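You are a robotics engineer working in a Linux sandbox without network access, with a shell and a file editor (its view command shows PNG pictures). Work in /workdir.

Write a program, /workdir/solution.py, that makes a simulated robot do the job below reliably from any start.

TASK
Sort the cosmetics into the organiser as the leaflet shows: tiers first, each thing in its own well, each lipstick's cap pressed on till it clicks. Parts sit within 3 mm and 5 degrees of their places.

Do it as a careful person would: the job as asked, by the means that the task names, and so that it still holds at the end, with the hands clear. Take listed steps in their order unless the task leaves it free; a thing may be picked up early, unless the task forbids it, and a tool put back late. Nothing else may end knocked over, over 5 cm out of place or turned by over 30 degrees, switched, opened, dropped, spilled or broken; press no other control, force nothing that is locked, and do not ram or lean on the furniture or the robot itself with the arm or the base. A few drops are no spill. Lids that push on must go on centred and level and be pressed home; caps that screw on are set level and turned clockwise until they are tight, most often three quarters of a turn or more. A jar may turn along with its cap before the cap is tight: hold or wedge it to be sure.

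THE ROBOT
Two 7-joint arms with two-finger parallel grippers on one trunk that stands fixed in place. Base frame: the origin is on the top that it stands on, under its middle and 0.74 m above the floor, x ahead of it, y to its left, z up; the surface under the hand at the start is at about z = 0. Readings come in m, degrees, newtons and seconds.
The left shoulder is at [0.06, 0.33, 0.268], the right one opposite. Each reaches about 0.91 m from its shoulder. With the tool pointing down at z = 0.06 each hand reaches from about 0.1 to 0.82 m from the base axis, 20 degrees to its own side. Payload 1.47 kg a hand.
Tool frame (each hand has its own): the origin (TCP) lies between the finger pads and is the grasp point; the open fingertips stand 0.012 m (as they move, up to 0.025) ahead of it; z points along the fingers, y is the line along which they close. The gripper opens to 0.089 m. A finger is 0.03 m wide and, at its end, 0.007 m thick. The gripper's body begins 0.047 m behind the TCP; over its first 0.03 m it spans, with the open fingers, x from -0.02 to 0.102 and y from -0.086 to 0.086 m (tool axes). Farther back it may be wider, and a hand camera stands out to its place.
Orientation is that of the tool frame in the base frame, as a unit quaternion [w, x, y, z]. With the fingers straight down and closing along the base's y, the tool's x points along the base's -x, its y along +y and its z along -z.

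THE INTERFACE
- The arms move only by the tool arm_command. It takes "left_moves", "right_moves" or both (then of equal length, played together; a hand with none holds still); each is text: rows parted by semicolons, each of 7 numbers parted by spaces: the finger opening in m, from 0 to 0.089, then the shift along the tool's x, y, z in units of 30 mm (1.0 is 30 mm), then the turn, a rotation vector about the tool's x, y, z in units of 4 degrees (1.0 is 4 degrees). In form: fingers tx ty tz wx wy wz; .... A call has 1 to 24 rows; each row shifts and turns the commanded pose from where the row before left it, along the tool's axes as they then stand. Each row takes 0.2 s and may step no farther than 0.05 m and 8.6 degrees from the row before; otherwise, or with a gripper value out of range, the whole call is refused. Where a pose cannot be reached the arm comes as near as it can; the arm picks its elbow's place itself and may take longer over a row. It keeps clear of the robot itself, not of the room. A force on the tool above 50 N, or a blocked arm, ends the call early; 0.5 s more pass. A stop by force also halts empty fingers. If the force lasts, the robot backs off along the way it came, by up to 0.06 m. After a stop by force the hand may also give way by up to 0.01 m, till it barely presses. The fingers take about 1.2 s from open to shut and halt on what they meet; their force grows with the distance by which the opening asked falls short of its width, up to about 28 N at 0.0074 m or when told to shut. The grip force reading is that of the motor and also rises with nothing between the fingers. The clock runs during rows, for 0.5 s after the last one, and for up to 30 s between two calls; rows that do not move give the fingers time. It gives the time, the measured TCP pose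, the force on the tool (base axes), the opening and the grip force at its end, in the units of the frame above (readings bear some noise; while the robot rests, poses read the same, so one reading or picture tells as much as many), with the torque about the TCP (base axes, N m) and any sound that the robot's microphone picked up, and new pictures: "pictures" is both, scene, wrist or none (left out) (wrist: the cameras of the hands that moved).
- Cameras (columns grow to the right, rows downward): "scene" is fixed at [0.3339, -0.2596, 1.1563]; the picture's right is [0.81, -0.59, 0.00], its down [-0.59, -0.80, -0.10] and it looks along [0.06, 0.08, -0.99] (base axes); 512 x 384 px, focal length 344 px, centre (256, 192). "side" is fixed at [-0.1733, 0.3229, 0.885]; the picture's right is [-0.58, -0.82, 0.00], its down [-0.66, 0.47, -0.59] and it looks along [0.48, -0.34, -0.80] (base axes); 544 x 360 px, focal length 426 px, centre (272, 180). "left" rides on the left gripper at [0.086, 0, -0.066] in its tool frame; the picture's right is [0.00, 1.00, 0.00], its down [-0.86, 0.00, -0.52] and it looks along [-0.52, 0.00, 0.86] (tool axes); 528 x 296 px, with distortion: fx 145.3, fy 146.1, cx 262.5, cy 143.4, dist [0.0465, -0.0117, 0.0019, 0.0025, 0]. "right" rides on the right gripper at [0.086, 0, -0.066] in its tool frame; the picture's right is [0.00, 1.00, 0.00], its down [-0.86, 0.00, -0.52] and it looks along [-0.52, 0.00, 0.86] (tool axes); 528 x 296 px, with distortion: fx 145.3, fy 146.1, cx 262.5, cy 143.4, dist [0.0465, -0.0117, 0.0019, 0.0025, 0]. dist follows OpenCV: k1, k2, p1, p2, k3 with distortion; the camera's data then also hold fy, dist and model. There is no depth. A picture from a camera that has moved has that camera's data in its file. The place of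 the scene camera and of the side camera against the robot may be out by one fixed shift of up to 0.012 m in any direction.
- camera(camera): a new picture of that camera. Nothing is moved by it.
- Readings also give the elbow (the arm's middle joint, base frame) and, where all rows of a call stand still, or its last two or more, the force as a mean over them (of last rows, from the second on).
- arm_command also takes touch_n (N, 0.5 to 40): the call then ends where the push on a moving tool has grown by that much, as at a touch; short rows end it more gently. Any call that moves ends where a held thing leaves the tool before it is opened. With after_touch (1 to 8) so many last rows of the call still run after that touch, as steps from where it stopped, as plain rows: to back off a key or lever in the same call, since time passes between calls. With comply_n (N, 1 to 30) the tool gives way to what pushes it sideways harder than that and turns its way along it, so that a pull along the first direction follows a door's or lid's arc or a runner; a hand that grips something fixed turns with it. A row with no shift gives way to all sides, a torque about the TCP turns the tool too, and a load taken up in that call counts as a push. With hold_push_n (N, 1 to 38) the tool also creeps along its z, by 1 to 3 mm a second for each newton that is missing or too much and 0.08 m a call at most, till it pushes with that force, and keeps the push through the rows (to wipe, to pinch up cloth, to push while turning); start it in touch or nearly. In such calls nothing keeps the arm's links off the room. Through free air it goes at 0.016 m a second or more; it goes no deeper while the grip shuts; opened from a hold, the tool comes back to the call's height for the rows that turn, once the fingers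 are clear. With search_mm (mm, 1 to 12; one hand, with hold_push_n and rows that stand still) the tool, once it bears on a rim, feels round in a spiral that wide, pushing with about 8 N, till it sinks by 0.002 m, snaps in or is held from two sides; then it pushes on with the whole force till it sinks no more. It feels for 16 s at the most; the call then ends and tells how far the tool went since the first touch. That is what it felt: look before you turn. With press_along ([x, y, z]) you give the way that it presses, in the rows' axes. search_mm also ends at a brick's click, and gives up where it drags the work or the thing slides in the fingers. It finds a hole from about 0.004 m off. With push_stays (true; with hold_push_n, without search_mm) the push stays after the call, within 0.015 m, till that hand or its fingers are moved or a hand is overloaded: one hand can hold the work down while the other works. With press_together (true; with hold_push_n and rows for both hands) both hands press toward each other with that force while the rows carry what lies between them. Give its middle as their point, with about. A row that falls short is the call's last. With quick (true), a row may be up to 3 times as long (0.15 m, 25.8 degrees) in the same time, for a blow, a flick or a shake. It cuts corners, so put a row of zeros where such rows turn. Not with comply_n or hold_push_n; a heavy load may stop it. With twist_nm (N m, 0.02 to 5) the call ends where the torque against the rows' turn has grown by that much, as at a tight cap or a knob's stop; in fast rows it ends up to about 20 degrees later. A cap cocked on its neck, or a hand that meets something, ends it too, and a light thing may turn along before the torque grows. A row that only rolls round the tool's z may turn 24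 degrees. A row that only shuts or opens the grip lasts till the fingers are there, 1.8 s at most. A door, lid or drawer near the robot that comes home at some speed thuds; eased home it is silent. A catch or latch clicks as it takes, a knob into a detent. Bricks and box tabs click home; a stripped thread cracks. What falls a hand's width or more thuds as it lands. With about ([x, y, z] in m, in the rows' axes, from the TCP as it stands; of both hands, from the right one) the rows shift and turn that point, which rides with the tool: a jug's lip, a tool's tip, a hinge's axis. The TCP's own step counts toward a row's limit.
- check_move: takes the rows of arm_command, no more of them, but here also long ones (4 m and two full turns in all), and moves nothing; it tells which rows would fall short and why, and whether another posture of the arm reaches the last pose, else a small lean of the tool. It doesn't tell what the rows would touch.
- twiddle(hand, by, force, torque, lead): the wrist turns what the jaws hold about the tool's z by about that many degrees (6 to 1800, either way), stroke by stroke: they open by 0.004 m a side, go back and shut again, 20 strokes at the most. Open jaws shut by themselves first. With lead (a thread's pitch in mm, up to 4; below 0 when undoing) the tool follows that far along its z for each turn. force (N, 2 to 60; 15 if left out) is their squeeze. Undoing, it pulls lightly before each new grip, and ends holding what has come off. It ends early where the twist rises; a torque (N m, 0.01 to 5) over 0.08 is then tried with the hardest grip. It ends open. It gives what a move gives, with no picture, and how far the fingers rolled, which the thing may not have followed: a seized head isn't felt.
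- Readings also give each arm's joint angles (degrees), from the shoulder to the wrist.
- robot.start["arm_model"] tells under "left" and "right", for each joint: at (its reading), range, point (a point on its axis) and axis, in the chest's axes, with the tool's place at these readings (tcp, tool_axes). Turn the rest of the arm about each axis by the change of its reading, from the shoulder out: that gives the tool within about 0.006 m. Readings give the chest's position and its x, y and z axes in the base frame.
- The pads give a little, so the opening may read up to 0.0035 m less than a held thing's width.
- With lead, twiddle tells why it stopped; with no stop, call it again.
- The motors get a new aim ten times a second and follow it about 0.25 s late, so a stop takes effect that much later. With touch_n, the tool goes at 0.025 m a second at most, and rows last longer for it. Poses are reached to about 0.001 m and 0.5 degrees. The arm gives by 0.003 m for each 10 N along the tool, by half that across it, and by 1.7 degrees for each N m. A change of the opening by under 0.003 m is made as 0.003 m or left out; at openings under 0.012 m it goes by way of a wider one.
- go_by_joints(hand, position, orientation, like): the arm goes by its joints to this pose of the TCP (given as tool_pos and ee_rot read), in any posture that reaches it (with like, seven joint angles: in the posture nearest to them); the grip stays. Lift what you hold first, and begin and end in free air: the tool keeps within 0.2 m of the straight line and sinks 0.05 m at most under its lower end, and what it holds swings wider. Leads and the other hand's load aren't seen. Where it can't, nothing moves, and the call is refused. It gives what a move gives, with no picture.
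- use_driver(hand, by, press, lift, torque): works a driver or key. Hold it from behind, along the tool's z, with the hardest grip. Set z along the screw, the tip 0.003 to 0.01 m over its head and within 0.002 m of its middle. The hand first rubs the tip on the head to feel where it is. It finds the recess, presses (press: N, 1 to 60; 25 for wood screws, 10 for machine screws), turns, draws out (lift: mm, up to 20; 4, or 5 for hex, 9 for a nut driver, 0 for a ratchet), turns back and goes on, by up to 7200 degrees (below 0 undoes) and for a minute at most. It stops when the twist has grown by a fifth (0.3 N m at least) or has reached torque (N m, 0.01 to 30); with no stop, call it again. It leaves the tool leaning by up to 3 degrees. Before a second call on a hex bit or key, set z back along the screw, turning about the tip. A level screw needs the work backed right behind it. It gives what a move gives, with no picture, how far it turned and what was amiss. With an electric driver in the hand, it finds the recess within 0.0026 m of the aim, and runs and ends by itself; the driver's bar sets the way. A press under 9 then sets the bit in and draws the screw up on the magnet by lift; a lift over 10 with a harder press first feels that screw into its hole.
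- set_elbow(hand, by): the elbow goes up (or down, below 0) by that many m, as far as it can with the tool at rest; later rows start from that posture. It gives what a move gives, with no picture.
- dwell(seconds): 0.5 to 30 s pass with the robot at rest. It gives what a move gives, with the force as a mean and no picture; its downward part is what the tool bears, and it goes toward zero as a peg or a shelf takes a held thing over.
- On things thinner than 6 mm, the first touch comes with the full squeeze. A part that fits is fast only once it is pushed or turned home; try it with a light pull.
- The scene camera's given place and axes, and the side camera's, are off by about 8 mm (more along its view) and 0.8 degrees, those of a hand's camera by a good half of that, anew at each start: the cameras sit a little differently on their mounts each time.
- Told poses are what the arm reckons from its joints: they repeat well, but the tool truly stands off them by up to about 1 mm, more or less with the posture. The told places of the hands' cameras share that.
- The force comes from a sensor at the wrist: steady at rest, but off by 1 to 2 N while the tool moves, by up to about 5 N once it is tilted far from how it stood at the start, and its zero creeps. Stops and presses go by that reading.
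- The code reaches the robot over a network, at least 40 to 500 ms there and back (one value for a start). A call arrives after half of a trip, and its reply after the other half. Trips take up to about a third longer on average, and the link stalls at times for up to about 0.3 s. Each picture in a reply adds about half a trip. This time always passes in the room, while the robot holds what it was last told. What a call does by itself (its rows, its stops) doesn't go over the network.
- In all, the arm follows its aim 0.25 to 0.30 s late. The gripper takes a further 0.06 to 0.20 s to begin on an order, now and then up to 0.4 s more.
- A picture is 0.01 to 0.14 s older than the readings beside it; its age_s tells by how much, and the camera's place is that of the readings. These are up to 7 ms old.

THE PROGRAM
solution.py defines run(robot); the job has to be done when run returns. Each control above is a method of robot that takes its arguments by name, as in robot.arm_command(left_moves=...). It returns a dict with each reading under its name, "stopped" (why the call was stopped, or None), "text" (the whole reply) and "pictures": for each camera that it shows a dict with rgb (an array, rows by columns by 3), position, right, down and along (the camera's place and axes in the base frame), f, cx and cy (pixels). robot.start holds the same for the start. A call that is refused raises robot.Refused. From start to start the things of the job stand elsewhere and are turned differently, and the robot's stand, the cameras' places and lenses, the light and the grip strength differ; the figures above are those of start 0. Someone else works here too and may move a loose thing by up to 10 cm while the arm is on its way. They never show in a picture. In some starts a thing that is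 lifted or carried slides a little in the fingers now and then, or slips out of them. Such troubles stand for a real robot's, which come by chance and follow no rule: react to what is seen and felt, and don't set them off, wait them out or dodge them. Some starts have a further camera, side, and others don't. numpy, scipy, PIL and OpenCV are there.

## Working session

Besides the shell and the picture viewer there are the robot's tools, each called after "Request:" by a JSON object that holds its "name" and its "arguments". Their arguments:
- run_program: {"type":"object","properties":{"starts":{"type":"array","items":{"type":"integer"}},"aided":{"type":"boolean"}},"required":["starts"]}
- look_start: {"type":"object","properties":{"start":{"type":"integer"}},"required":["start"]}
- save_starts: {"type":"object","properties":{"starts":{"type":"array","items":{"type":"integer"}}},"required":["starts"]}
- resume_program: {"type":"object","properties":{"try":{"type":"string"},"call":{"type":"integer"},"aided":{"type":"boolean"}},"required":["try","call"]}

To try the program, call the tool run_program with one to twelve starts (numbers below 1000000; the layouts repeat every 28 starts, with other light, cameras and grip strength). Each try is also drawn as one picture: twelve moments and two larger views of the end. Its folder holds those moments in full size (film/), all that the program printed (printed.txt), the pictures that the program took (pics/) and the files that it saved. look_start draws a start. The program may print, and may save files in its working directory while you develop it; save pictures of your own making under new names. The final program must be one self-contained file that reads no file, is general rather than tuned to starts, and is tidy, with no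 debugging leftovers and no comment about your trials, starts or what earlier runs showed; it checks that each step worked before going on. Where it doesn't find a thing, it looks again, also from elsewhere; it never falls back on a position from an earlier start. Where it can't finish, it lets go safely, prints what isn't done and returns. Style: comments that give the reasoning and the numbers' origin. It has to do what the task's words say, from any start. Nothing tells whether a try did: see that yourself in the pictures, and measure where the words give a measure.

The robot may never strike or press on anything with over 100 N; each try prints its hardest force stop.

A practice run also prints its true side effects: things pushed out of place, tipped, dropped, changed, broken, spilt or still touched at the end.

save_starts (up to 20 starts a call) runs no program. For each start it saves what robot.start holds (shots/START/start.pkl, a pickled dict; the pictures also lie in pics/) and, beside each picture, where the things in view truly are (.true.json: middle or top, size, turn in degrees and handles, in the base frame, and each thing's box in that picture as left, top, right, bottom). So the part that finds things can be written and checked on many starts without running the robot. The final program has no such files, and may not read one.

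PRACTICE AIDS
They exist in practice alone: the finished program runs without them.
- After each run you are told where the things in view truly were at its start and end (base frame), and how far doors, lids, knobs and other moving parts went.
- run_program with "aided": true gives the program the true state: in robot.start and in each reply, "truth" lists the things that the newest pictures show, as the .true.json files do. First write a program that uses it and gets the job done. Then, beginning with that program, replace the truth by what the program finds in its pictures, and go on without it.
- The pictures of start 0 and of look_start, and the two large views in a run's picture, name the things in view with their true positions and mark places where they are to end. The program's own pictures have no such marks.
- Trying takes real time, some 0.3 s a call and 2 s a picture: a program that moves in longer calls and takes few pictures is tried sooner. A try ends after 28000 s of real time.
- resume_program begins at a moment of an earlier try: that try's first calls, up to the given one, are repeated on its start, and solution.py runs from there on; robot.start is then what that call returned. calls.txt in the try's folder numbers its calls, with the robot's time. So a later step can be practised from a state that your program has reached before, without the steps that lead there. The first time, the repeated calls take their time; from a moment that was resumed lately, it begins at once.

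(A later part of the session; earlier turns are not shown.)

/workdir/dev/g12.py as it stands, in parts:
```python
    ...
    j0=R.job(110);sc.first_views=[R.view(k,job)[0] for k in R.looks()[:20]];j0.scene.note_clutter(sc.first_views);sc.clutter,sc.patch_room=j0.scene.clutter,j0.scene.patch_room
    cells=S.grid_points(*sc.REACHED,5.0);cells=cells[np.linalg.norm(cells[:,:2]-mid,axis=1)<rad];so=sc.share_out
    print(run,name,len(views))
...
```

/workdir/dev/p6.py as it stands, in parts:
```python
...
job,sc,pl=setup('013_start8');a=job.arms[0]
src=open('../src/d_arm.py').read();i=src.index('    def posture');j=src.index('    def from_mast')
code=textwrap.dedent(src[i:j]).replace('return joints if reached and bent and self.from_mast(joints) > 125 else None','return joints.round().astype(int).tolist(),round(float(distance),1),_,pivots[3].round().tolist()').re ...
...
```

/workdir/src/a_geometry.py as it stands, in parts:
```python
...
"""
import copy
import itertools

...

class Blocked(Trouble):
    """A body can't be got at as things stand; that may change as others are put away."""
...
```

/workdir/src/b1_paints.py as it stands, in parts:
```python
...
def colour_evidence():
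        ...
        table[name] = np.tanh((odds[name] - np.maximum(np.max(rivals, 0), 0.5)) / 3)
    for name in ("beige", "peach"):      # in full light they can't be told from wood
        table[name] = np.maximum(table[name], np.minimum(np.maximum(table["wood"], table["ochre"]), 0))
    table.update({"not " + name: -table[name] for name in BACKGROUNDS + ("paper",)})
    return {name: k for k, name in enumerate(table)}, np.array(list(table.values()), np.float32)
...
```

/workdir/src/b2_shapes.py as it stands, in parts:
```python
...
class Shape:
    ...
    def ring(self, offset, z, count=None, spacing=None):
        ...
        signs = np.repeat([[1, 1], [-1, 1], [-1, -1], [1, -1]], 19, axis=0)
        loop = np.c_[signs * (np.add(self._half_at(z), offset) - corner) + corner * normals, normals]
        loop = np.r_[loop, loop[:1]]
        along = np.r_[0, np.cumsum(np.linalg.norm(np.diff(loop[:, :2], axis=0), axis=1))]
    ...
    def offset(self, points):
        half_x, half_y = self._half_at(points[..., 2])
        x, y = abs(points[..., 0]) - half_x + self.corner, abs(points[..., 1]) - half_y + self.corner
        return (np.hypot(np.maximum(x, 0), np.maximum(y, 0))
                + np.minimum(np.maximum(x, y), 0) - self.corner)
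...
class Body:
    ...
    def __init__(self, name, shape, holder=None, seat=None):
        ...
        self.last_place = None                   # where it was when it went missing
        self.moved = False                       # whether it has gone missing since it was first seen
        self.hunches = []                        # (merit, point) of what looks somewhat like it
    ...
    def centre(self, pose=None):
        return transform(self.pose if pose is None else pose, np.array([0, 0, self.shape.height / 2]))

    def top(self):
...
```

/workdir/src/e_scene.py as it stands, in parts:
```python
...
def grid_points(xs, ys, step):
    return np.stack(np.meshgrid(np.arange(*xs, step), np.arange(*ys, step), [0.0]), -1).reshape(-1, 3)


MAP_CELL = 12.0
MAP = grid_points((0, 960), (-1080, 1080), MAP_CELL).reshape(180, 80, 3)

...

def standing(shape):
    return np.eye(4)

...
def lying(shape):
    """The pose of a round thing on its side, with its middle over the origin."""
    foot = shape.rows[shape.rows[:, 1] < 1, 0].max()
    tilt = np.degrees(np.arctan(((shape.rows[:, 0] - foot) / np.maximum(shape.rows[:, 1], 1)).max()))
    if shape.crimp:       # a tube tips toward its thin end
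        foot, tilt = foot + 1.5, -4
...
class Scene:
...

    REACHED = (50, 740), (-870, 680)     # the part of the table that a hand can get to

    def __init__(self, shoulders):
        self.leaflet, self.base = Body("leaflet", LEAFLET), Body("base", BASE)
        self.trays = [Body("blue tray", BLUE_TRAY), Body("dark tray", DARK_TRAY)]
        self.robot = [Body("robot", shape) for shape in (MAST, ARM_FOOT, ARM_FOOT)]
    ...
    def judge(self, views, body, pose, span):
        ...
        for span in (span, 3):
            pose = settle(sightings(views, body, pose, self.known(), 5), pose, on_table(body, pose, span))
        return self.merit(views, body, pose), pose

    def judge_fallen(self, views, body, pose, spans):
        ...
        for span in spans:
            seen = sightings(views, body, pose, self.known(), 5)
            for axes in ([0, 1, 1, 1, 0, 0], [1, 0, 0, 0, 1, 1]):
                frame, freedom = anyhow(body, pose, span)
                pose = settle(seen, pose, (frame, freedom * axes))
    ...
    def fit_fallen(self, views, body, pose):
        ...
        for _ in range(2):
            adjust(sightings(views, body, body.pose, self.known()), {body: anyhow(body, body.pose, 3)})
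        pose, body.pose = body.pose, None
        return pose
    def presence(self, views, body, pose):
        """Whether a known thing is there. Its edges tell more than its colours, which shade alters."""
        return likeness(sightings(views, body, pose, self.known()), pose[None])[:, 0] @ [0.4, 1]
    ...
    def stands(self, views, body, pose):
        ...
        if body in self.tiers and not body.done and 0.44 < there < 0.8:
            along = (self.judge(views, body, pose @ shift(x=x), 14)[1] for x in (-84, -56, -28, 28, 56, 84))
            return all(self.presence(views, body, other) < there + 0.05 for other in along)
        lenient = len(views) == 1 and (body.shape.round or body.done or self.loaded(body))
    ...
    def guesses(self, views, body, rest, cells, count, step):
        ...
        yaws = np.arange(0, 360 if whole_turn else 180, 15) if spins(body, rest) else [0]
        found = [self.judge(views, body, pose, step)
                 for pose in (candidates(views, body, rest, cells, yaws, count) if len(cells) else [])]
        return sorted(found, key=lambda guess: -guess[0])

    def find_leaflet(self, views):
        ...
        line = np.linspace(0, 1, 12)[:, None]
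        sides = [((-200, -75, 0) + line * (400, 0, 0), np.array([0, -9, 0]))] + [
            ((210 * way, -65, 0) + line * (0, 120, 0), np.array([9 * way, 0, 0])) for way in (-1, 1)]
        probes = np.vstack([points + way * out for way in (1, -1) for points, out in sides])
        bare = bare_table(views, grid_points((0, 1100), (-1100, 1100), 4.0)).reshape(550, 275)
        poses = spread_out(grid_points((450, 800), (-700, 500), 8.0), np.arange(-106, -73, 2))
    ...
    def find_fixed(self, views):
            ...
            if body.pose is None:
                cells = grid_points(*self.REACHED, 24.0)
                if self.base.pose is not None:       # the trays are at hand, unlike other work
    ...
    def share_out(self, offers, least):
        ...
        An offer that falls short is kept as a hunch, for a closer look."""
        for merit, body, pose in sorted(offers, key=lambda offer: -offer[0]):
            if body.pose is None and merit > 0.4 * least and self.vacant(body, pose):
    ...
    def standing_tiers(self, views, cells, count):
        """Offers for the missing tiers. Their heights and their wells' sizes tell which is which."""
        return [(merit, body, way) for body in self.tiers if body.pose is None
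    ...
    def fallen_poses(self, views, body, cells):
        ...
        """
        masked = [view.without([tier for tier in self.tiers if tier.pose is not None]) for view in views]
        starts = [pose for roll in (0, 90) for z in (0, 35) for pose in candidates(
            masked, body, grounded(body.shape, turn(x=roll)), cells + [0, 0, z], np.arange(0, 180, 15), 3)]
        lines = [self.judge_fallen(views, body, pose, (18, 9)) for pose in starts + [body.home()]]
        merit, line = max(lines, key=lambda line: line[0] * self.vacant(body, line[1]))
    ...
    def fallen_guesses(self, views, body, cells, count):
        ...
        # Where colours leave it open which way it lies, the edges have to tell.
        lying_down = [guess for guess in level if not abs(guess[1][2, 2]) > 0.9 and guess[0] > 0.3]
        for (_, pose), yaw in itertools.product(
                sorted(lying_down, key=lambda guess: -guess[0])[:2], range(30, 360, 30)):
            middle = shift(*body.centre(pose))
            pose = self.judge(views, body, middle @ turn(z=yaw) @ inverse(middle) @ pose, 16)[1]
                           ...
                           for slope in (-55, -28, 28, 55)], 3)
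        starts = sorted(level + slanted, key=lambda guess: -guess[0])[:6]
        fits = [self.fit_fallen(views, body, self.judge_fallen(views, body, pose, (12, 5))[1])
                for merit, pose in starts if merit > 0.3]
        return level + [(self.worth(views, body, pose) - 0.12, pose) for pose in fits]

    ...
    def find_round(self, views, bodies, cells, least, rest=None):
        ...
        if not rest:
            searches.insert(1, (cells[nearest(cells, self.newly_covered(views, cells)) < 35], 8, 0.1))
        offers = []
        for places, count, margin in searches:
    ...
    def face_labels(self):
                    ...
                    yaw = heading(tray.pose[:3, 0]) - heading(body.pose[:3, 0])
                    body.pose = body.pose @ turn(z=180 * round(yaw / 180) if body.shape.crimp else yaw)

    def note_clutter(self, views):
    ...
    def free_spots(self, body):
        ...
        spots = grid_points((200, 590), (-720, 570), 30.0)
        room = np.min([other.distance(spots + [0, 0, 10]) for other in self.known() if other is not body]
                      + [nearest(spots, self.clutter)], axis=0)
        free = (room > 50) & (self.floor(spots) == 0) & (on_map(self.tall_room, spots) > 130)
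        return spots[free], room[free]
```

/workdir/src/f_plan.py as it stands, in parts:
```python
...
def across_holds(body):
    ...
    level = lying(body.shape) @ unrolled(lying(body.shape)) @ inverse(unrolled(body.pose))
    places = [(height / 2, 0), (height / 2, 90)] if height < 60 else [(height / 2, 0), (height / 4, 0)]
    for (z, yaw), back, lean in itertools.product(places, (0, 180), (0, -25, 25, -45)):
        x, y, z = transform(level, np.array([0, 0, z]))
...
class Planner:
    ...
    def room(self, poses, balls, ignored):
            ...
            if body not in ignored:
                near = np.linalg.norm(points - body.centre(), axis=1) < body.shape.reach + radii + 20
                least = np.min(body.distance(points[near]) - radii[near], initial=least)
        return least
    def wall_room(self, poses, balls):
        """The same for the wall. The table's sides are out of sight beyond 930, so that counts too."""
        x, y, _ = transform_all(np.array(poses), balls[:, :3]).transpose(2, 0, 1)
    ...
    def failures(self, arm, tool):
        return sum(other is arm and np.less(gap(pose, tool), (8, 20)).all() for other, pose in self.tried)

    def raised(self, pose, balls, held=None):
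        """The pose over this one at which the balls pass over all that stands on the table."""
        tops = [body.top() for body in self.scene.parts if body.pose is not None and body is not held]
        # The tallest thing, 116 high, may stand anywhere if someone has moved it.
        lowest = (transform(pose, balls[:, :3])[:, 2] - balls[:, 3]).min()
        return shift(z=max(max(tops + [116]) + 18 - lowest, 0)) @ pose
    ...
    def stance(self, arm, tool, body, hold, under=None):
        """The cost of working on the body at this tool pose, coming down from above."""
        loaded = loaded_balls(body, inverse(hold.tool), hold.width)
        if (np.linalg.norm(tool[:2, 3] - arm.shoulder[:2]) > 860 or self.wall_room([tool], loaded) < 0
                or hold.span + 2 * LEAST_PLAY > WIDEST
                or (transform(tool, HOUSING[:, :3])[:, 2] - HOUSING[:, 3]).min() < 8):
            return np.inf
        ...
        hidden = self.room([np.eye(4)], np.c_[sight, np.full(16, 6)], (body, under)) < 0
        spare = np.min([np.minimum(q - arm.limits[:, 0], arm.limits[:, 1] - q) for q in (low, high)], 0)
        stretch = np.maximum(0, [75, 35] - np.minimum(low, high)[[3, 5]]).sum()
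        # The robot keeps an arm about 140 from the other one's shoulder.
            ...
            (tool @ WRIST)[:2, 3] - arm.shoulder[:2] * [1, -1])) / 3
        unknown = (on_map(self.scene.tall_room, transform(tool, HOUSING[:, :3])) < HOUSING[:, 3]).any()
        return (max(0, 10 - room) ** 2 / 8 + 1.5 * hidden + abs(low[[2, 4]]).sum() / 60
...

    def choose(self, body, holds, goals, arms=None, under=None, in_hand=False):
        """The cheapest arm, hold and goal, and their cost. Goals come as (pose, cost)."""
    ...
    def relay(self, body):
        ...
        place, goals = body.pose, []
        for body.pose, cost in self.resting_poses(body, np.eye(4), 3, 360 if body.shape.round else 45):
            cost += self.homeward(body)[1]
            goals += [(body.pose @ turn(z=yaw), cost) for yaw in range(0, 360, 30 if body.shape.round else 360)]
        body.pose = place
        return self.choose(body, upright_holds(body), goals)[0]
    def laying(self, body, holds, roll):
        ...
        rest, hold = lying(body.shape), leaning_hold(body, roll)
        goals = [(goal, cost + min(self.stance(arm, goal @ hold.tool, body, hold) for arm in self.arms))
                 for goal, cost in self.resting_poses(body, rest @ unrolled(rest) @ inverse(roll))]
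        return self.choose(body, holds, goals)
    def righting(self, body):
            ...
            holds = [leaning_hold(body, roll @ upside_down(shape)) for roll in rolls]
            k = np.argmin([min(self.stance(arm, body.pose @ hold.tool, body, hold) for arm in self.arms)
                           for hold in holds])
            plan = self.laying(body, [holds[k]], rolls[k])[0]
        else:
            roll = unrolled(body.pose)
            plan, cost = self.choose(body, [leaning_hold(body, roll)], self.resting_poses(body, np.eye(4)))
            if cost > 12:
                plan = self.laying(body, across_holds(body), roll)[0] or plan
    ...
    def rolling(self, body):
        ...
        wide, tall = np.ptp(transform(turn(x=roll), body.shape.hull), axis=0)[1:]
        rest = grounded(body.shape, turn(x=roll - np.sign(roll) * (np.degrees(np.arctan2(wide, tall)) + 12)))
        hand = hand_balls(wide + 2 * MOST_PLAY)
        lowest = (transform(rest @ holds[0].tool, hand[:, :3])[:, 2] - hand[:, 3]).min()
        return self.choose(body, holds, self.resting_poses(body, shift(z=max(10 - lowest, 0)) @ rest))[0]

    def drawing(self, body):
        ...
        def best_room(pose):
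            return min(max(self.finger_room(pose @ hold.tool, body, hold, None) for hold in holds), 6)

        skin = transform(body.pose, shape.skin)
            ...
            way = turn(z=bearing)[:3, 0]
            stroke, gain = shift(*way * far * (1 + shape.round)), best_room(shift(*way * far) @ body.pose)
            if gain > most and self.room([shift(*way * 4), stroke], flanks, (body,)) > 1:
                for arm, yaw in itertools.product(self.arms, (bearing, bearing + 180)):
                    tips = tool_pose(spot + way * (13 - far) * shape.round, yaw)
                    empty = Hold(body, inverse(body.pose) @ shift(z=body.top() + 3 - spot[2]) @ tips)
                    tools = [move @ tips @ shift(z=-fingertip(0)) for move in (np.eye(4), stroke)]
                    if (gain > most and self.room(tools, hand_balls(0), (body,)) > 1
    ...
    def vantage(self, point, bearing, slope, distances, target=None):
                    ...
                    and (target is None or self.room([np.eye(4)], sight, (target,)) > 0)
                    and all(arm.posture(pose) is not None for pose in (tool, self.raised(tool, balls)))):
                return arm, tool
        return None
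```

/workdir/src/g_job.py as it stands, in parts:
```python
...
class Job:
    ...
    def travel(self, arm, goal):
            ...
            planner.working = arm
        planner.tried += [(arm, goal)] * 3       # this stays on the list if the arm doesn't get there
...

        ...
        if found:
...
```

```bash
cd /workdir; cp -r src src_029; cp solution.py tmp/before.py; cd tmp; cat > e6.py <<'EOF'
from ed import *
edit('b1_paints.py',
'''    for name in ("beige", "peach"):      # in full light they can't be told from wood
        table[name] = np.maximum(table[name], np.minimum(np.maximum(table["wood"], table["ochre"]), 0))
''','''    woody = np.minimum(np.maximum(table["wood"], table["ochre"]), 0)
    for name in ("beige", "peach"):      # in full light they can't be told from wood
        table[name] = np.maximum(table[name], woody)
''')
edit('b2_shapes.py',
'''        loop = np.c_[signs * (np.add(self._half_at(z), offset) - corner) + corner * normals, normals]
''','''        centres = signs * (np.add(self._half_at(z), offset) - corner)
        loop = np.c_[centres + corner * normals, normals]
''',
'''        x, y = abs(points[..., 0]) - half_x + self.corner, abs(points[..., 1]) - half_y + self.corner
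''','''        x = abs(points[..., 0]) - half_x + self.corner
        y = abs(points[..., 1]) - half_y + self.corner
''',
'# whether it has gone missing since it was first seen','# whether it has ever gone missing',
'''        return transform(self.pose if pose is None else pose, np.array([0, 0, self.shape.height / 2]))
''','''        middle = np.array([0, 0, self.shape.height / 2])
        return transform(self.pose if pose is None else pose, middle)
''')
edit('b3_things.py',
'''(13.5, 87, "green"), (13.5, 112, "green")),''','''(13.5, 87, "green"),
                   (13.5, 112, "green")),''',
'''(8.7, 50.4, "any"), (8.7, 72, "silver")),''','''(8.7, 50.4, "any"),
                      (8.7, 72, "silver")),''',
'''(10.5, 60.3, "blue"), (10.5, 84, "blue")),''','''(10.5, 60.3, "blue"),
                     (10.5, 84, "blue")),''',
'''(11.6, 57, "black"), (11.6, 86, "black")),''','''(11.6, 57, "black"),
                         (11.6, 86, "black")),''',
'''"blusher": (35, 60), "kabuki": (22, 50),
    "cologne": (53, 28), "primer": (63, 36), "foundation": (62, 32), "milk": (42, 66),
    "lipstick"''','''"blusher": (35, 60),
    "kabuki": (22, 50), "cologne": (53, 28), "primer": (63, 36), "foundation": (62, 32),
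    "milk": (42, 66), "lipstick"''',
'''    "low tier": (25, 16, -50.6, ["red''','''    "low tier": (25, 16, -50.6,
                 ["red''',
'''WELL_PLAY) for x, name in wells(names)]''','''WELL_PLAY)
            for x, name in wells(names)]''',
'''(-7, 4, "maroon"), (-74, 4)],
                  half''','''(-7, 4, "maroon"),
                   (-74, 4)], half''')
edit('b4_hand.py',
'''    across = np.linspace(radius - half_width, half_width - radius, int(1.4 * half_width / radius) + 1)
''','''    across = np.linspace(radius - half_width, half_width - radius,
                         int(1.4 * half_width / radius) + 1)
''',"# the camera's strut","# its strut",
'''                   + [(x, 0, 0.6 * x - 130, 9) for x in (44, 54, 64, 74)]        # its strut
                   + [(90, 0, -73, 21)])                                         # the camera''',
'''                   + [(90, 0, -73, 21)]                                          # the camera
                   + [(x, 0, 0.6 * x - 130, 9) for x in (44, 54, 64, 74)])       # its strut''')
edit('c_vision.py',
'''*maps, cv2.INTER_CUBIC, borderMode=cv2.BORDER_REPLICATE)''','''*maps, cv2.INTER_CUBIC,
                             borderMode=cv2.BORDER_REPLICATE)''',
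'''        outside, inside = (cv2.remap(light, (pixels + side * (1 + step) * across).astype(np.float32),
                                     None, cv2.INTER_LINEAR) for side in (1, -1))
''','''        outside, inside = (cv2.remap(light, (pixels + side * across).astype(np.float32), None,
                                     cv2.INTER_LINEAR) for side in (1 + step, -1 - step))
''',
'''        return np.array([colour, edge]), np.array([self.pixel_counts.sum(), (self.scale ** 2).sum()])
''','''        weights = np.array([self.pixel_counts.sum(), (self.scale ** 2).sum()])
        return np.array([colour, edge]), weights
''',
'''        offsets = steps[best[1]] + 0.25 * (before - after) / np.minimum(before - 2 * at + after, -1e-6)
''','''        bend = np.minimum(before - 2 * at + after, -1e-6)       # of the parabola through the three
        offsets = steps[best[1]] + 0.25 * (before - after) / bend
''',
'''    return (across @ rows[:2] - np.outer((across * pixels).sum(1), rows[2])) / depths[:, None], pixels
''','''    slopes = (across @ rows[:2] - np.outer((across * pixels).sum(1), rows[2])) / depths[:, None]
    return slopes, pixels
''',
'''                body.pose = frame @ twist((values * sigmas)[order[body]]) @ inverse(frame) @ starts[body]
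''','''                move = twist((values * sigmas)[order[body]])
                body.pose = frame @ move @ inverse(frame) @ starts[body]
''')
edit('d_arm.py',
'''            shares = np.clip([1 - 4 * part, 4 * part - 3] if begin or end else [1 - part, part], 0, 1)
            pose = tool_pose((0, 0, z), yaw) @ turn(*shares @ leans)
''','''            shares = [1 - 4 * part, 4 * part - 3] if begin or end else [1 - part, part]
            pose = tool_pose((0, 0, z), yaw) @ turn(*np.clip(shares, 0, 1) @ leans)
''',
'''        return "short" not in self.robot.check_move(**self.rows([inverse(self.pose()) @ goal]))["text"]
''','''        reply = self.call("check_move", **self.rows([inverse(self.pose()) @ goal]))
        return "short" not in reply["text"]
''',
'''    def reaches(self, goal):''','''    def call(self, control, **arguments):
        try:
            return getattr(self.robot, control)(**arguments)
        except self.robot.Refused as refusal:
            raise Refusal("the %s arm refuses: %s" % (self.side, refusal)) from refusal

    def reaches(self, goal):''',
'''self.hear(self.robot.arm_command(**self.rows(steps), **options))''','''self.hear(self.call("arm_command", **self.rows(steps), **options))''',
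'''        try:
            self.hear(self.robot.go_by_joints(hand=self.side, like=joints.tolist(), orientation=[w, x, y, z],
                                              position=list(self.reply[self.side + "_tool_pos"])))
        except self.robot.Refused as refusal:
            print("the %s elbow stays where it is: %s" % (self.side, refusal))
''','''        with contextlib.suppress(Refusal):
            self.hear(self.call("go_by_joints", hand=self.side, like=joints.tolist(),
                                position=list(self.reply[self.side + "_tool_pos"]),
                                orientation=[w, x, y, z]))
''')
edit('a_geometry.py','import copy\n','import contextlib\nimport copy\n',
'''class Blocked(Trouble):''','''class Refusal(Trouble):
    """The robot has refused a call, and nothing has moved."""


class Blocked(Trouble):''')
edit('e_scene.py',
'''    return np.stack(np.meshgrid(np.arange(*xs, step), np.arange(*ys, step), [0.0]), -1).reshape(-1, 3)
''','''    grid = np.meshgrid(np.arange(*xs, step), np.arange(*ys, step), [0.0])
    return np.stack(grid, -1).reshape(-1, 3)
''',
'''    foot = shape.rows[shape.rows[:, 1] < 1, 0].max()
    tilt = np.degrees(np.arctan(((shape.rows[:, 0] - foot) / np.maximum(shape.rows[:, 1], 1)).max()))
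''','''    radii, heights = shape.rows.T
    foot = radii[heights < 1].max()
    tilt = np.degrees(np.arctan(((radii - foot) / np.maximum(heights, 1)).max()))
''',
'''            pose = settle(sightings(views, body, pose, self.known(), 5), pose, on_table(body, pose, span))
''','''            seen = sightings(views, body, pose, self.known(), 5)
            pose = settle(seen, pose, on_table(body, pose, span))
''',
'''            adjust(sightings(views, body, body.pose, self.known()), {body: anyhow(body, body.pose, 3)})
''','''            seen = sightings(views, body, body.pose, self.known())
            adjust(seen, {body: anyhow(body, body.pose, 3)})
''',
'''"""Whether a known thing is there. Its edges tell more than its colours, which shade alters."""''',
'''"""Whether a known thing is there. Shade alters its colours, so its edges count more."""''',
'''[1] for x in (-84, -56, -28, 28, 56, 84))''','''[1]
                     for x in (-84, -56, -28, 28, 56, 84))''',
'''        found = [self.judge(views, body, pose, step)
                 for pose in (candidates(views, body, rest, cells, yaws, count) if len(cells) else [])]
        return sorted(found, key=lambda guess: -guess[0])
''','''        poses = candidates(views, body, rest, cells, yaws, count) if len(cells) else []
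        return best_first(self.judge(views, body, pose, step) for pose in poses)
''',
'''        sides = [((-200, -75, 0) + line * (400, 0, 0), np.array([0, -9, 0]))] + [
            ((210 * way, -65, 0) + line * (0, 120, 0), np.array([9 * way, 0, 0])) for way in (-1, 1)]
''','''        sides = [((-200, -75, 0) + line * (400, 0, 0), np.array([0, -9, 0]))]
        sides += [((210 * way, -65, 0) + line * (0, 120, 0), np.array([9 * way, 0, 0]))
                  for way in (-1, 1)]
''',
'''"""Offers for the missing tiers. Their heights and their wells' sizes tell which is which."""''',
'''"""Offers for the missing tiers. Their heights and wells tell which is which."""''',
'''        masked = [view.without([tier for tier in self.tiers if tier.pose is not None]) for view in views]
        starts = [pose for roll in (0, 90) for z in (0, 35) for pose in candidates(
            masked, body, grounded(body.shape, turn(x=roll)), cells + [0, 0, z], np.arange(0, 180, 15), 3)]
''','''        others = [other for other in self.tiers if other.pose is not None]
        masked = [view.without(others) for view in views]
        starts = [pose for roll in (0, 90) for z in (0, 35)
                  for pose in candidates(masked, body, grounded(body.shape, turn(x=roll)),
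                                         cells + [0, 0, z], np.arange(0, 180, 15), 3)]
''',
'''            searches.insert(1, (cells[nearest(cells, self.newly_covered(views, cells)) < 35], 8, 0.1))
''','''            changed = nearest(cells, self.newly_covered(views, cells)) < 35
            searches.insert(1, (cells[changed], 8, 0.1))
''',
'''                    body.pose = body.pose @ turn(z=180 * round(yaw / 180) if body.shape.crimp else yaw)
''','''                    if body.shape.crimp:        # its flat end has told its turn, but for a half
                        yaw = 180 * round(yaw / 180)
                    body.pose = body.pose @ turn(z=yaw)
''',
'''        room = np.min([other.distance(spots + [0, 0, 10]) for other in self.known() if other is not body]
                      + [nearest(spots, self.clutter)], axis=0)
''','''        rooms = [other.distance(spots + [0, 0, 10]) for other in self.known() if other is not body]
        room = np.min(rooms + [nearest(spots, self.clutter)], axis=0)
''',
'''def standing(shape):
''','''def best_first(rated):
    """Sorts tuples that begin with a merit."""
    return sorted(rated, key=lambda item: -item[0])


def standing(_shape):
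''',
'''in sorted(offers, key=lambda offer: -offer[0]):''','''in best_first(offers):''',
'''        lying_down = [guess for guess in level if not abs(guess[1][2, 2]) > 0.9 and guess[0] > 0.3]
        for (_, pose), yaw in itertools.product(
                sorted(lying_down, key=lambda guess: -guess[0])[:2], range(30, 360, 30)):
''','''        flat = [pose for merit, pose in best_first(level) if merit > 0.3 and abs(pose[2, 2]) < 0.9]
        for pose, yaw in itertools.product(flat[:2], range(30, 360, 30)):
''',
'''        starts = sorted(level + slanted, key=lambda guess: -guess[0])[:6]
        fits = [self.fit_fallen(views, body, self.judge_fallen(views, body, pose, (12, 5))[1])
                for merit, pose in starts if merit > 0.3]
''','''        fits = [self.fit_fallen(views, body, self.judge_fallen(views, body, pose, (12, 5))[1])
                for merit, pose in best_first(level + slanted)[:6] if merit > 0.3]
''')
edit('f_plan.py',
'''    places = [(height / 2, 0), (height / 2, 90)] if height < 60 else [(height / 2, 0), (height / 4, 0)]
''','''    places = [(height / 2, 0), (height / 2, 90) if height < 60 else (height / 4, 0)]
''',
'''                near = np.linalg.norm(points - body.centre(), axis=1) < body.shape.reach + radii + 20
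''','''                away = np.linalg.norm(points - body.centre(), axis=1)
                near = away < body.shape.reach + radii + 20
''',
'''"""The same for the wall. The table's sides are out of sight beyond 930, so that counts too."""''',
'''"""The same for the wall, and for the table's sides, which are out of sight beyond 930."""''',
'''.all() for other, pose in self.tried)''','''.all()
                   for other, pose in self.tried)''',
'''        tops = [body.top() for body in self.scene.parts if body.pose is not None and body is not held]
''','''        tops = [body.top() for body in self.scene.parts
                if body.pose is not None and body is not held]
''',
'''> 860 or self.wall_room([tool], loaded) < 0
                or hold.span + 2 * LEAST_PLAY > WIDEST
''','''> 860
                or self.wall_room([tool], loaded) < 0 or hold.span + 2 * LEAST_PLAY > WIDEST
''',
'''        loaded = loaded_balls(body, inverse(hold.tool), hold.width)
        if (np''','''        loaded = loaded_balls(body, inverse(hold.tool), hold.width)
        housing, radii = transform(tool, HOUSING[:, :3]), HOUSING[:, 3]
        if (np''',
'''(transform(tool, HOUSING[:, :3])[:, 2] - HOUSING[:, 3]).min() < 8''','''(housing[:, 2] - radii).min() < 8''',
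'''(on_map(self.scene.tall_room, transform(tool, HOUSING[:, :3])) < HOUSING[:, 3]).any()''','''(on_map(self.scene.tall_room, housing) < radii).any()''',
'''        spare = np.min([np.minimum(q - arm.limits[:, 0], arm.limits[:, 1] - q) for q in (low, high)], 0)
''','''        spare = np.minimum(np.minimum(low, high) - arm.limits[:, 0],
                           arm.limits[:, 1] - np.maximum(low, high))
''',
'''        for body.pose, cost in self.resting_poses(body, np.eye(4), 3, 360 if body.shape.round else 45):
            cost += self.homeward(body)[1]
            goals += [(body.pose @ turn(z=yaw), cost) for yaw in range(0, 360, 30 if body.shape.round else 360)]
''','''        # A round thing's turn doesn't alter the way home, so that is reckoned once a spot.
        step, yaws = (360, range(0, 360, 30)) if body.shape.round else (45, [0])
        for body.pose, cost in self.resting_poses(body, np.eye(4), 3, step):
            cost += self.homeward(body)[1]
            goals += [(body.pose @ turn(z=yaw), cost) for yaw in yaws]
''',
'''        goals = [(goal, cost + min(self.stance(arm, goal @ hold.tool, body, hold) for arm in self.arms))
''','''        goals = [(goal, cost + self.best_stance(goal, body, hold))
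''',
'''            k = np.argmin([min(self.stance(arm, body.pose @ hold.tool, body, hold) for arm in self.arms)
                           for hold in holds])
''','''            k = np.argmin([self.best_stance(body.pose, body, hold) for hold in holds])
''',
'''    def choose(self, body, holds''','''    def best_stance(self, pose, body, hold):
        return min(self.stance(arm, pose @ hold.tool, body, hold) for arm in self.arms)

    def choose(self, body, holds''',
'''            plan, cost = self.choose(body, [leaning_hold(body, roll)], self.resting_poses(body, np.eye(4)))
''','''            goals = self.resting_poses(body, np.eye(4))
            plan, cost = self.choose(body, [leaning_hold(body, roll)], goals)
''',
'''        rest = grounded(body.shape, turn(x=roll - np.sign(roll) * (np.degrees(np.arctan2(wide, tall)) + 12)))
''','''        tipped = np.degrees(np.arctan2(wide, tall)) + 12
        rest = grounded(body.shape, turn(x=roll - np.sign(roll) * tipped))
''',
'''        return self.choose(body, holds, self.resting_poses(body, shift(z=max(10 - lowest, 0)) @ rest))[0]
''','''        goals = self.resting_poses(body, shift(z=max(10 - lowest, 0)) @ rest)
        return self.choose(body, holds, goals)[0]
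''',
'''            return min(max(self.finger_room(pose @ hold.tool, body, hold, None) for hold in holds), 6)
''','''            rooms = (self.finger_room(pose @ hold.tool, body, hold, None) for hold in holds)
            return min(max(rooms), MOST_PLAY)
''',
'''            stroke, gain = shift(*way * far * (1 + shape.round)), best_room(shift(*way * far) @ body.pose)
''','''            stroke = shift(*way * far * (1 + shape.round))
            gain = best_room(shift(*way * far) @ body.pose)
''',
'''                    empty = Hold(body, inverse(body.pose) @ shift(z=body.top() + 3 - spot[2]) @ tips)
''','''                    over = shift(z=body.top() + 3 - spot[2]) @ tips
                    empty = Hold(body, inverse(body.pose) @ over)
''',
'''                    and all(arm.posture(pose) is not None for pose in (tool, self.raised(tool, balls)))):
''','''                    and arm.posture(tool) is not None
                    and arm.posture(self.raised(tool, balls)) is not None):
''')
edit('g_job.py',
'''* 3       # this stays on the list if the arm doesn't get there''','''* 3       # it stays listed if the arm doesn't get there''',
'''            places = ([(440, y, 230, -90 * out) for y in ys] + [(260, y, 230, 90 * out) for y in ys[::-1]]
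''','''            places = ([(440, y, 230, -90 * out) for y in ys]
                      + [(260, y, 230, 90 * out) for y in ys[::-1]]
''',
'''        cells = grid_points(*scene.REACHED, 5.0)
        for least in (0.7, 0.6):
            for count, sure in ((4, 1.3), (10, 1.0), (10, 1.0)):
                scene.share_out(scene.standing_tiers(views, grid_points(*scene.REACHED, 14.0), count), sure)
            scene.find_round(views, scene.cosmetics, cells[scene.floor(cells, scene.trays) > 0],
                             least, standing)
''','''        in_trays = FINE_CELLS[scene.floor(FINE_CELLS, scene.trays) > 0]
        for least in (0.7, 0.6):
            for count, sure in ((4, 1.3), (10, 1.0), (10, 1.0)):
                scene.share_out(scene.standing_tiers(views, COARSE_CELLS, count), sure)
            scene.find_round(views, scene.cosmetics, in_trays, least, standing)
''',
'''scene.find_round(views, scene.caps, cells, 0.9, lying)''','''scene.find_round(views, scene.caps, FINE_CELLS, 0.9, lying)''',
'''        coarse, fine = (cells[near(cells)]
                        for cells in (grid_points(*scene.REACHED, step) for step in (14.0, 5.0)))
        scene.find_moved_tiers(views, coarse)
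        scene.find_round(views, scene.cosmetics + scene.caps, fine, 0.85)
''','''        scene.find_moved_tiers(views, COARSE_CELLS[near(COARSE_CELLS)])
        scene.find_round(views, scene.cosmetics + scene.caps, FINE_CELLS[near(FINE_CELLS)], 0.85)
''',
'''            views, cells = self.sweep(), grid_points(*self.scene.REACHED, 5.0)
''','''            views = self.sweep()
''','''self.scene.newly_covered(views, cells)]''','''self.scene.newly_covered(views, FINE_CELLS)]''',
'''in sorted(body.hunches, key=lambda hunch: -hunch[0]):''','''in best_first(body.hunches):''',
'''        seen = [seen for body in freedoms for seen in sightings([view], body, body.pose, scene.known())]
''','''        seen = [sighting for free in freedoms
                for sighting in sightings([view], free, free.pose, scene.known())]
''',
'''            shades.append(view.light(transform(body.pose, end)) - view.light(transform(body.pose, side)))
''','''            end, side = (view.light(transform(body.pose, points)) for points in (end, side))
            shades.append(end - side)
''',
'''"""Settles which end of a standing cap is up: its top is lit as the table is, its bore not."""''',
'''"""Which end of a standing cap is up: its top is lit as the table is, its bore is not."""''',
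'''        body.pose = foot @ (upside_down if top - table < paint - wood - 0.6 else standing)(body.shape)
''','''        mouth_up = top - table < paint - wood - 0.6       # a bore has half the light, or less
        body.pose = foot @ upside_down(body.shape) if mouth_up else foot
''',
'''        arm.grip = shift(off[0, 3], 0, off[2, 3]) @ turn(y=rotation_vector(off)[1]) @ inverse(hold.tool)
''','''        off = shift(off[0, 3], 0, off[2, 3]) @ turn(y=rotation_vector(off)[1])
        arm.grip = off @ inverse(hold.tool)
''',
'''        # Little shows of a round thing between the fingers: too little to tell a swing from a slide.
        spans, margin = ([0, 0, 4, 0, 0, 0], 0.2) if body.shape.round else ([0, 0, 12, 0, 12, 0], 0.04)
''','''        # Too little shows of a round thing between the fingers to tell a swing from a slide.
        slide, swing, margin = (4, 0, 0.2) if body.shape.round else (12, 12, 0.04)
''','''(pads, np.array(spans)))''','''(pads, np.array([0, 0, slide, 0, swing, 0])))''',
'''under=body.holder, in_hand=True)[0]''','''under=body.holder,
                                   in_hand=True)[0]''',
'''            goals = [(arm.taken_from, 0)] + self.planner.resting_poses(body, grounded(body.shape, arm.taken_from))
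''','''            rest = grounded(body.shape, arm.taken_from)
            goals = [(arm.taken_from, 0)] + self.planner.resting_poses(body, rest)
''',
'''        vantage = self.planner.vantage(body.centre(), self.planner.camera_bearing(), 66, (220, 280), body)
''','''        bearing = self.planner.camera_bearing()
        vantage = self.planner.vantage(body.centre(), bearing, 66, (220, 280), body)
''',
'''        body.pose = max((self.scene.judge([view], body, pose, 5) for pose in ways), key=lambda way: way[0])[1]
''','''        body.pose = best_first(self.scene.judge([view], body, pose, 5) for pose in ways)[0][1]
''',
'''if body.holder is tier] for tier in reversed(scene.tiers)]''','''if body.holder is holder]
                for holder in reversed(scene.tiers)]''',
'''            except Trouble as trouble:
                print(trouble)
                note('TROUBLE', trouble)  # DEV
''','''            except (Trouble, ValueError) as trouble:      # the latter: a fit had nothing to go on
                print(trouble)
                note('TROUBLE', trouble)  # DEV
                if not isinstance(trouble, Trouble): import traceback; print(traceback.format_exc())  # DEV
''')
between('g_job.py','    def finish(self):',None,
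'''    def finish(self):
        """Puts down whatever is still held, and takes the hand out of the way."""
        for _ in range(3):
            try:
                self.clear_hand()
                self.park(self.planner.working)
                return
            except (Trouble, ValueError) as trouble:
                print(trouble)


def run(robot):
    job = Job(robot)
    try:
        job.sort()
    except (Trouble, ValueError) as trouble:
        print(trouble)
        if not isinstance(trouble, Trouble): import traceback; print(traceback.format_exc())  # DEV
    job.finish()
    undone = [body.name for body in job.undone()]
    print("not done: " + ", ".join(undone) if undone else "all is in its place")
''')
edit('e_scene.py',
'''MAP_CELL = 12.0
''','''REACHED = (50, 740), (-870, 680)     # the part of the table that a hand can get to
# Where things are sought: the cells lie well under a thing's half width apart.
FINE_CELLS, COARSE_CELLS = grid_points(*REACHED, 5.0), grid_points(*REACHED, 14.0)
MAP_CELL = 12.0
''',
'''    REACHED = (50, 740), (-870, 680)     # the part of the table that a hand can get to

''','',
'''grid_points(*self.REACHED, 24.0)''','''grid_points(*REACHED, 24.0)''')
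EOF
python3 e6.py; cd ..; sed -i 's/sc\.REACHED/S.REACHED/g' dev/*.py; python3 build.py final; awk 'length>100{print FNR": "$0}' solution.py; grep -n "REACHED" solution.py; python3 build.py; cd dev; export OMP_NUM_THREADS=1; (python3 g12.py 0 2 | grep -v False | head -12) & (python3 sv2.py 026_start52;  python3 p5.py 026_start52 | tail -8); wait
```

```text
2398 lines
1085:REACHED = (50, 740), (-870, 680)     # the part of the table that a hand can get to
1087:FINE_CELLS, COARSE_CELLS = grid_points(*REACHED, 5.0), grid_points(*REACHED, 14.0)
1280:                cells = grid_points(*REACHED, 24.0)
2506 lines
029_start57 foundation 5
  1.14/1.10 [0.21 0.75] [437. 423.  24.] [-0.11  0.94 -0.31] True
  1.12/1.10 [0.23 0.71] [437. 425.  22.] [-0.11  0.95 -0.28] True
  1.12/1.10 [0.23 0.7 ] [437. 425.  22.] [-0.11  0.95 -0.28] True
  --
  --
  --
029_start58 kabuki 5
  1.18/1.10 [0.34 0.6 ] [ 301. -548.   18.] [0.28 0.96 0.06] True
  1.04/1.10 [0.33 0.56] [ 302. -549.   18.] [0.35 0.93 0.06] True
  1.02/1.10 [0.33 0.55] [ 300. -548.   18.] [0.2  0.98 0.06] True
  --
026_start52 20 t68 missing [] wall 780.0
52 t30  {(0, 0): 49, (40, 0): 7, (0, 70): 1, (80, 0): 1}
```

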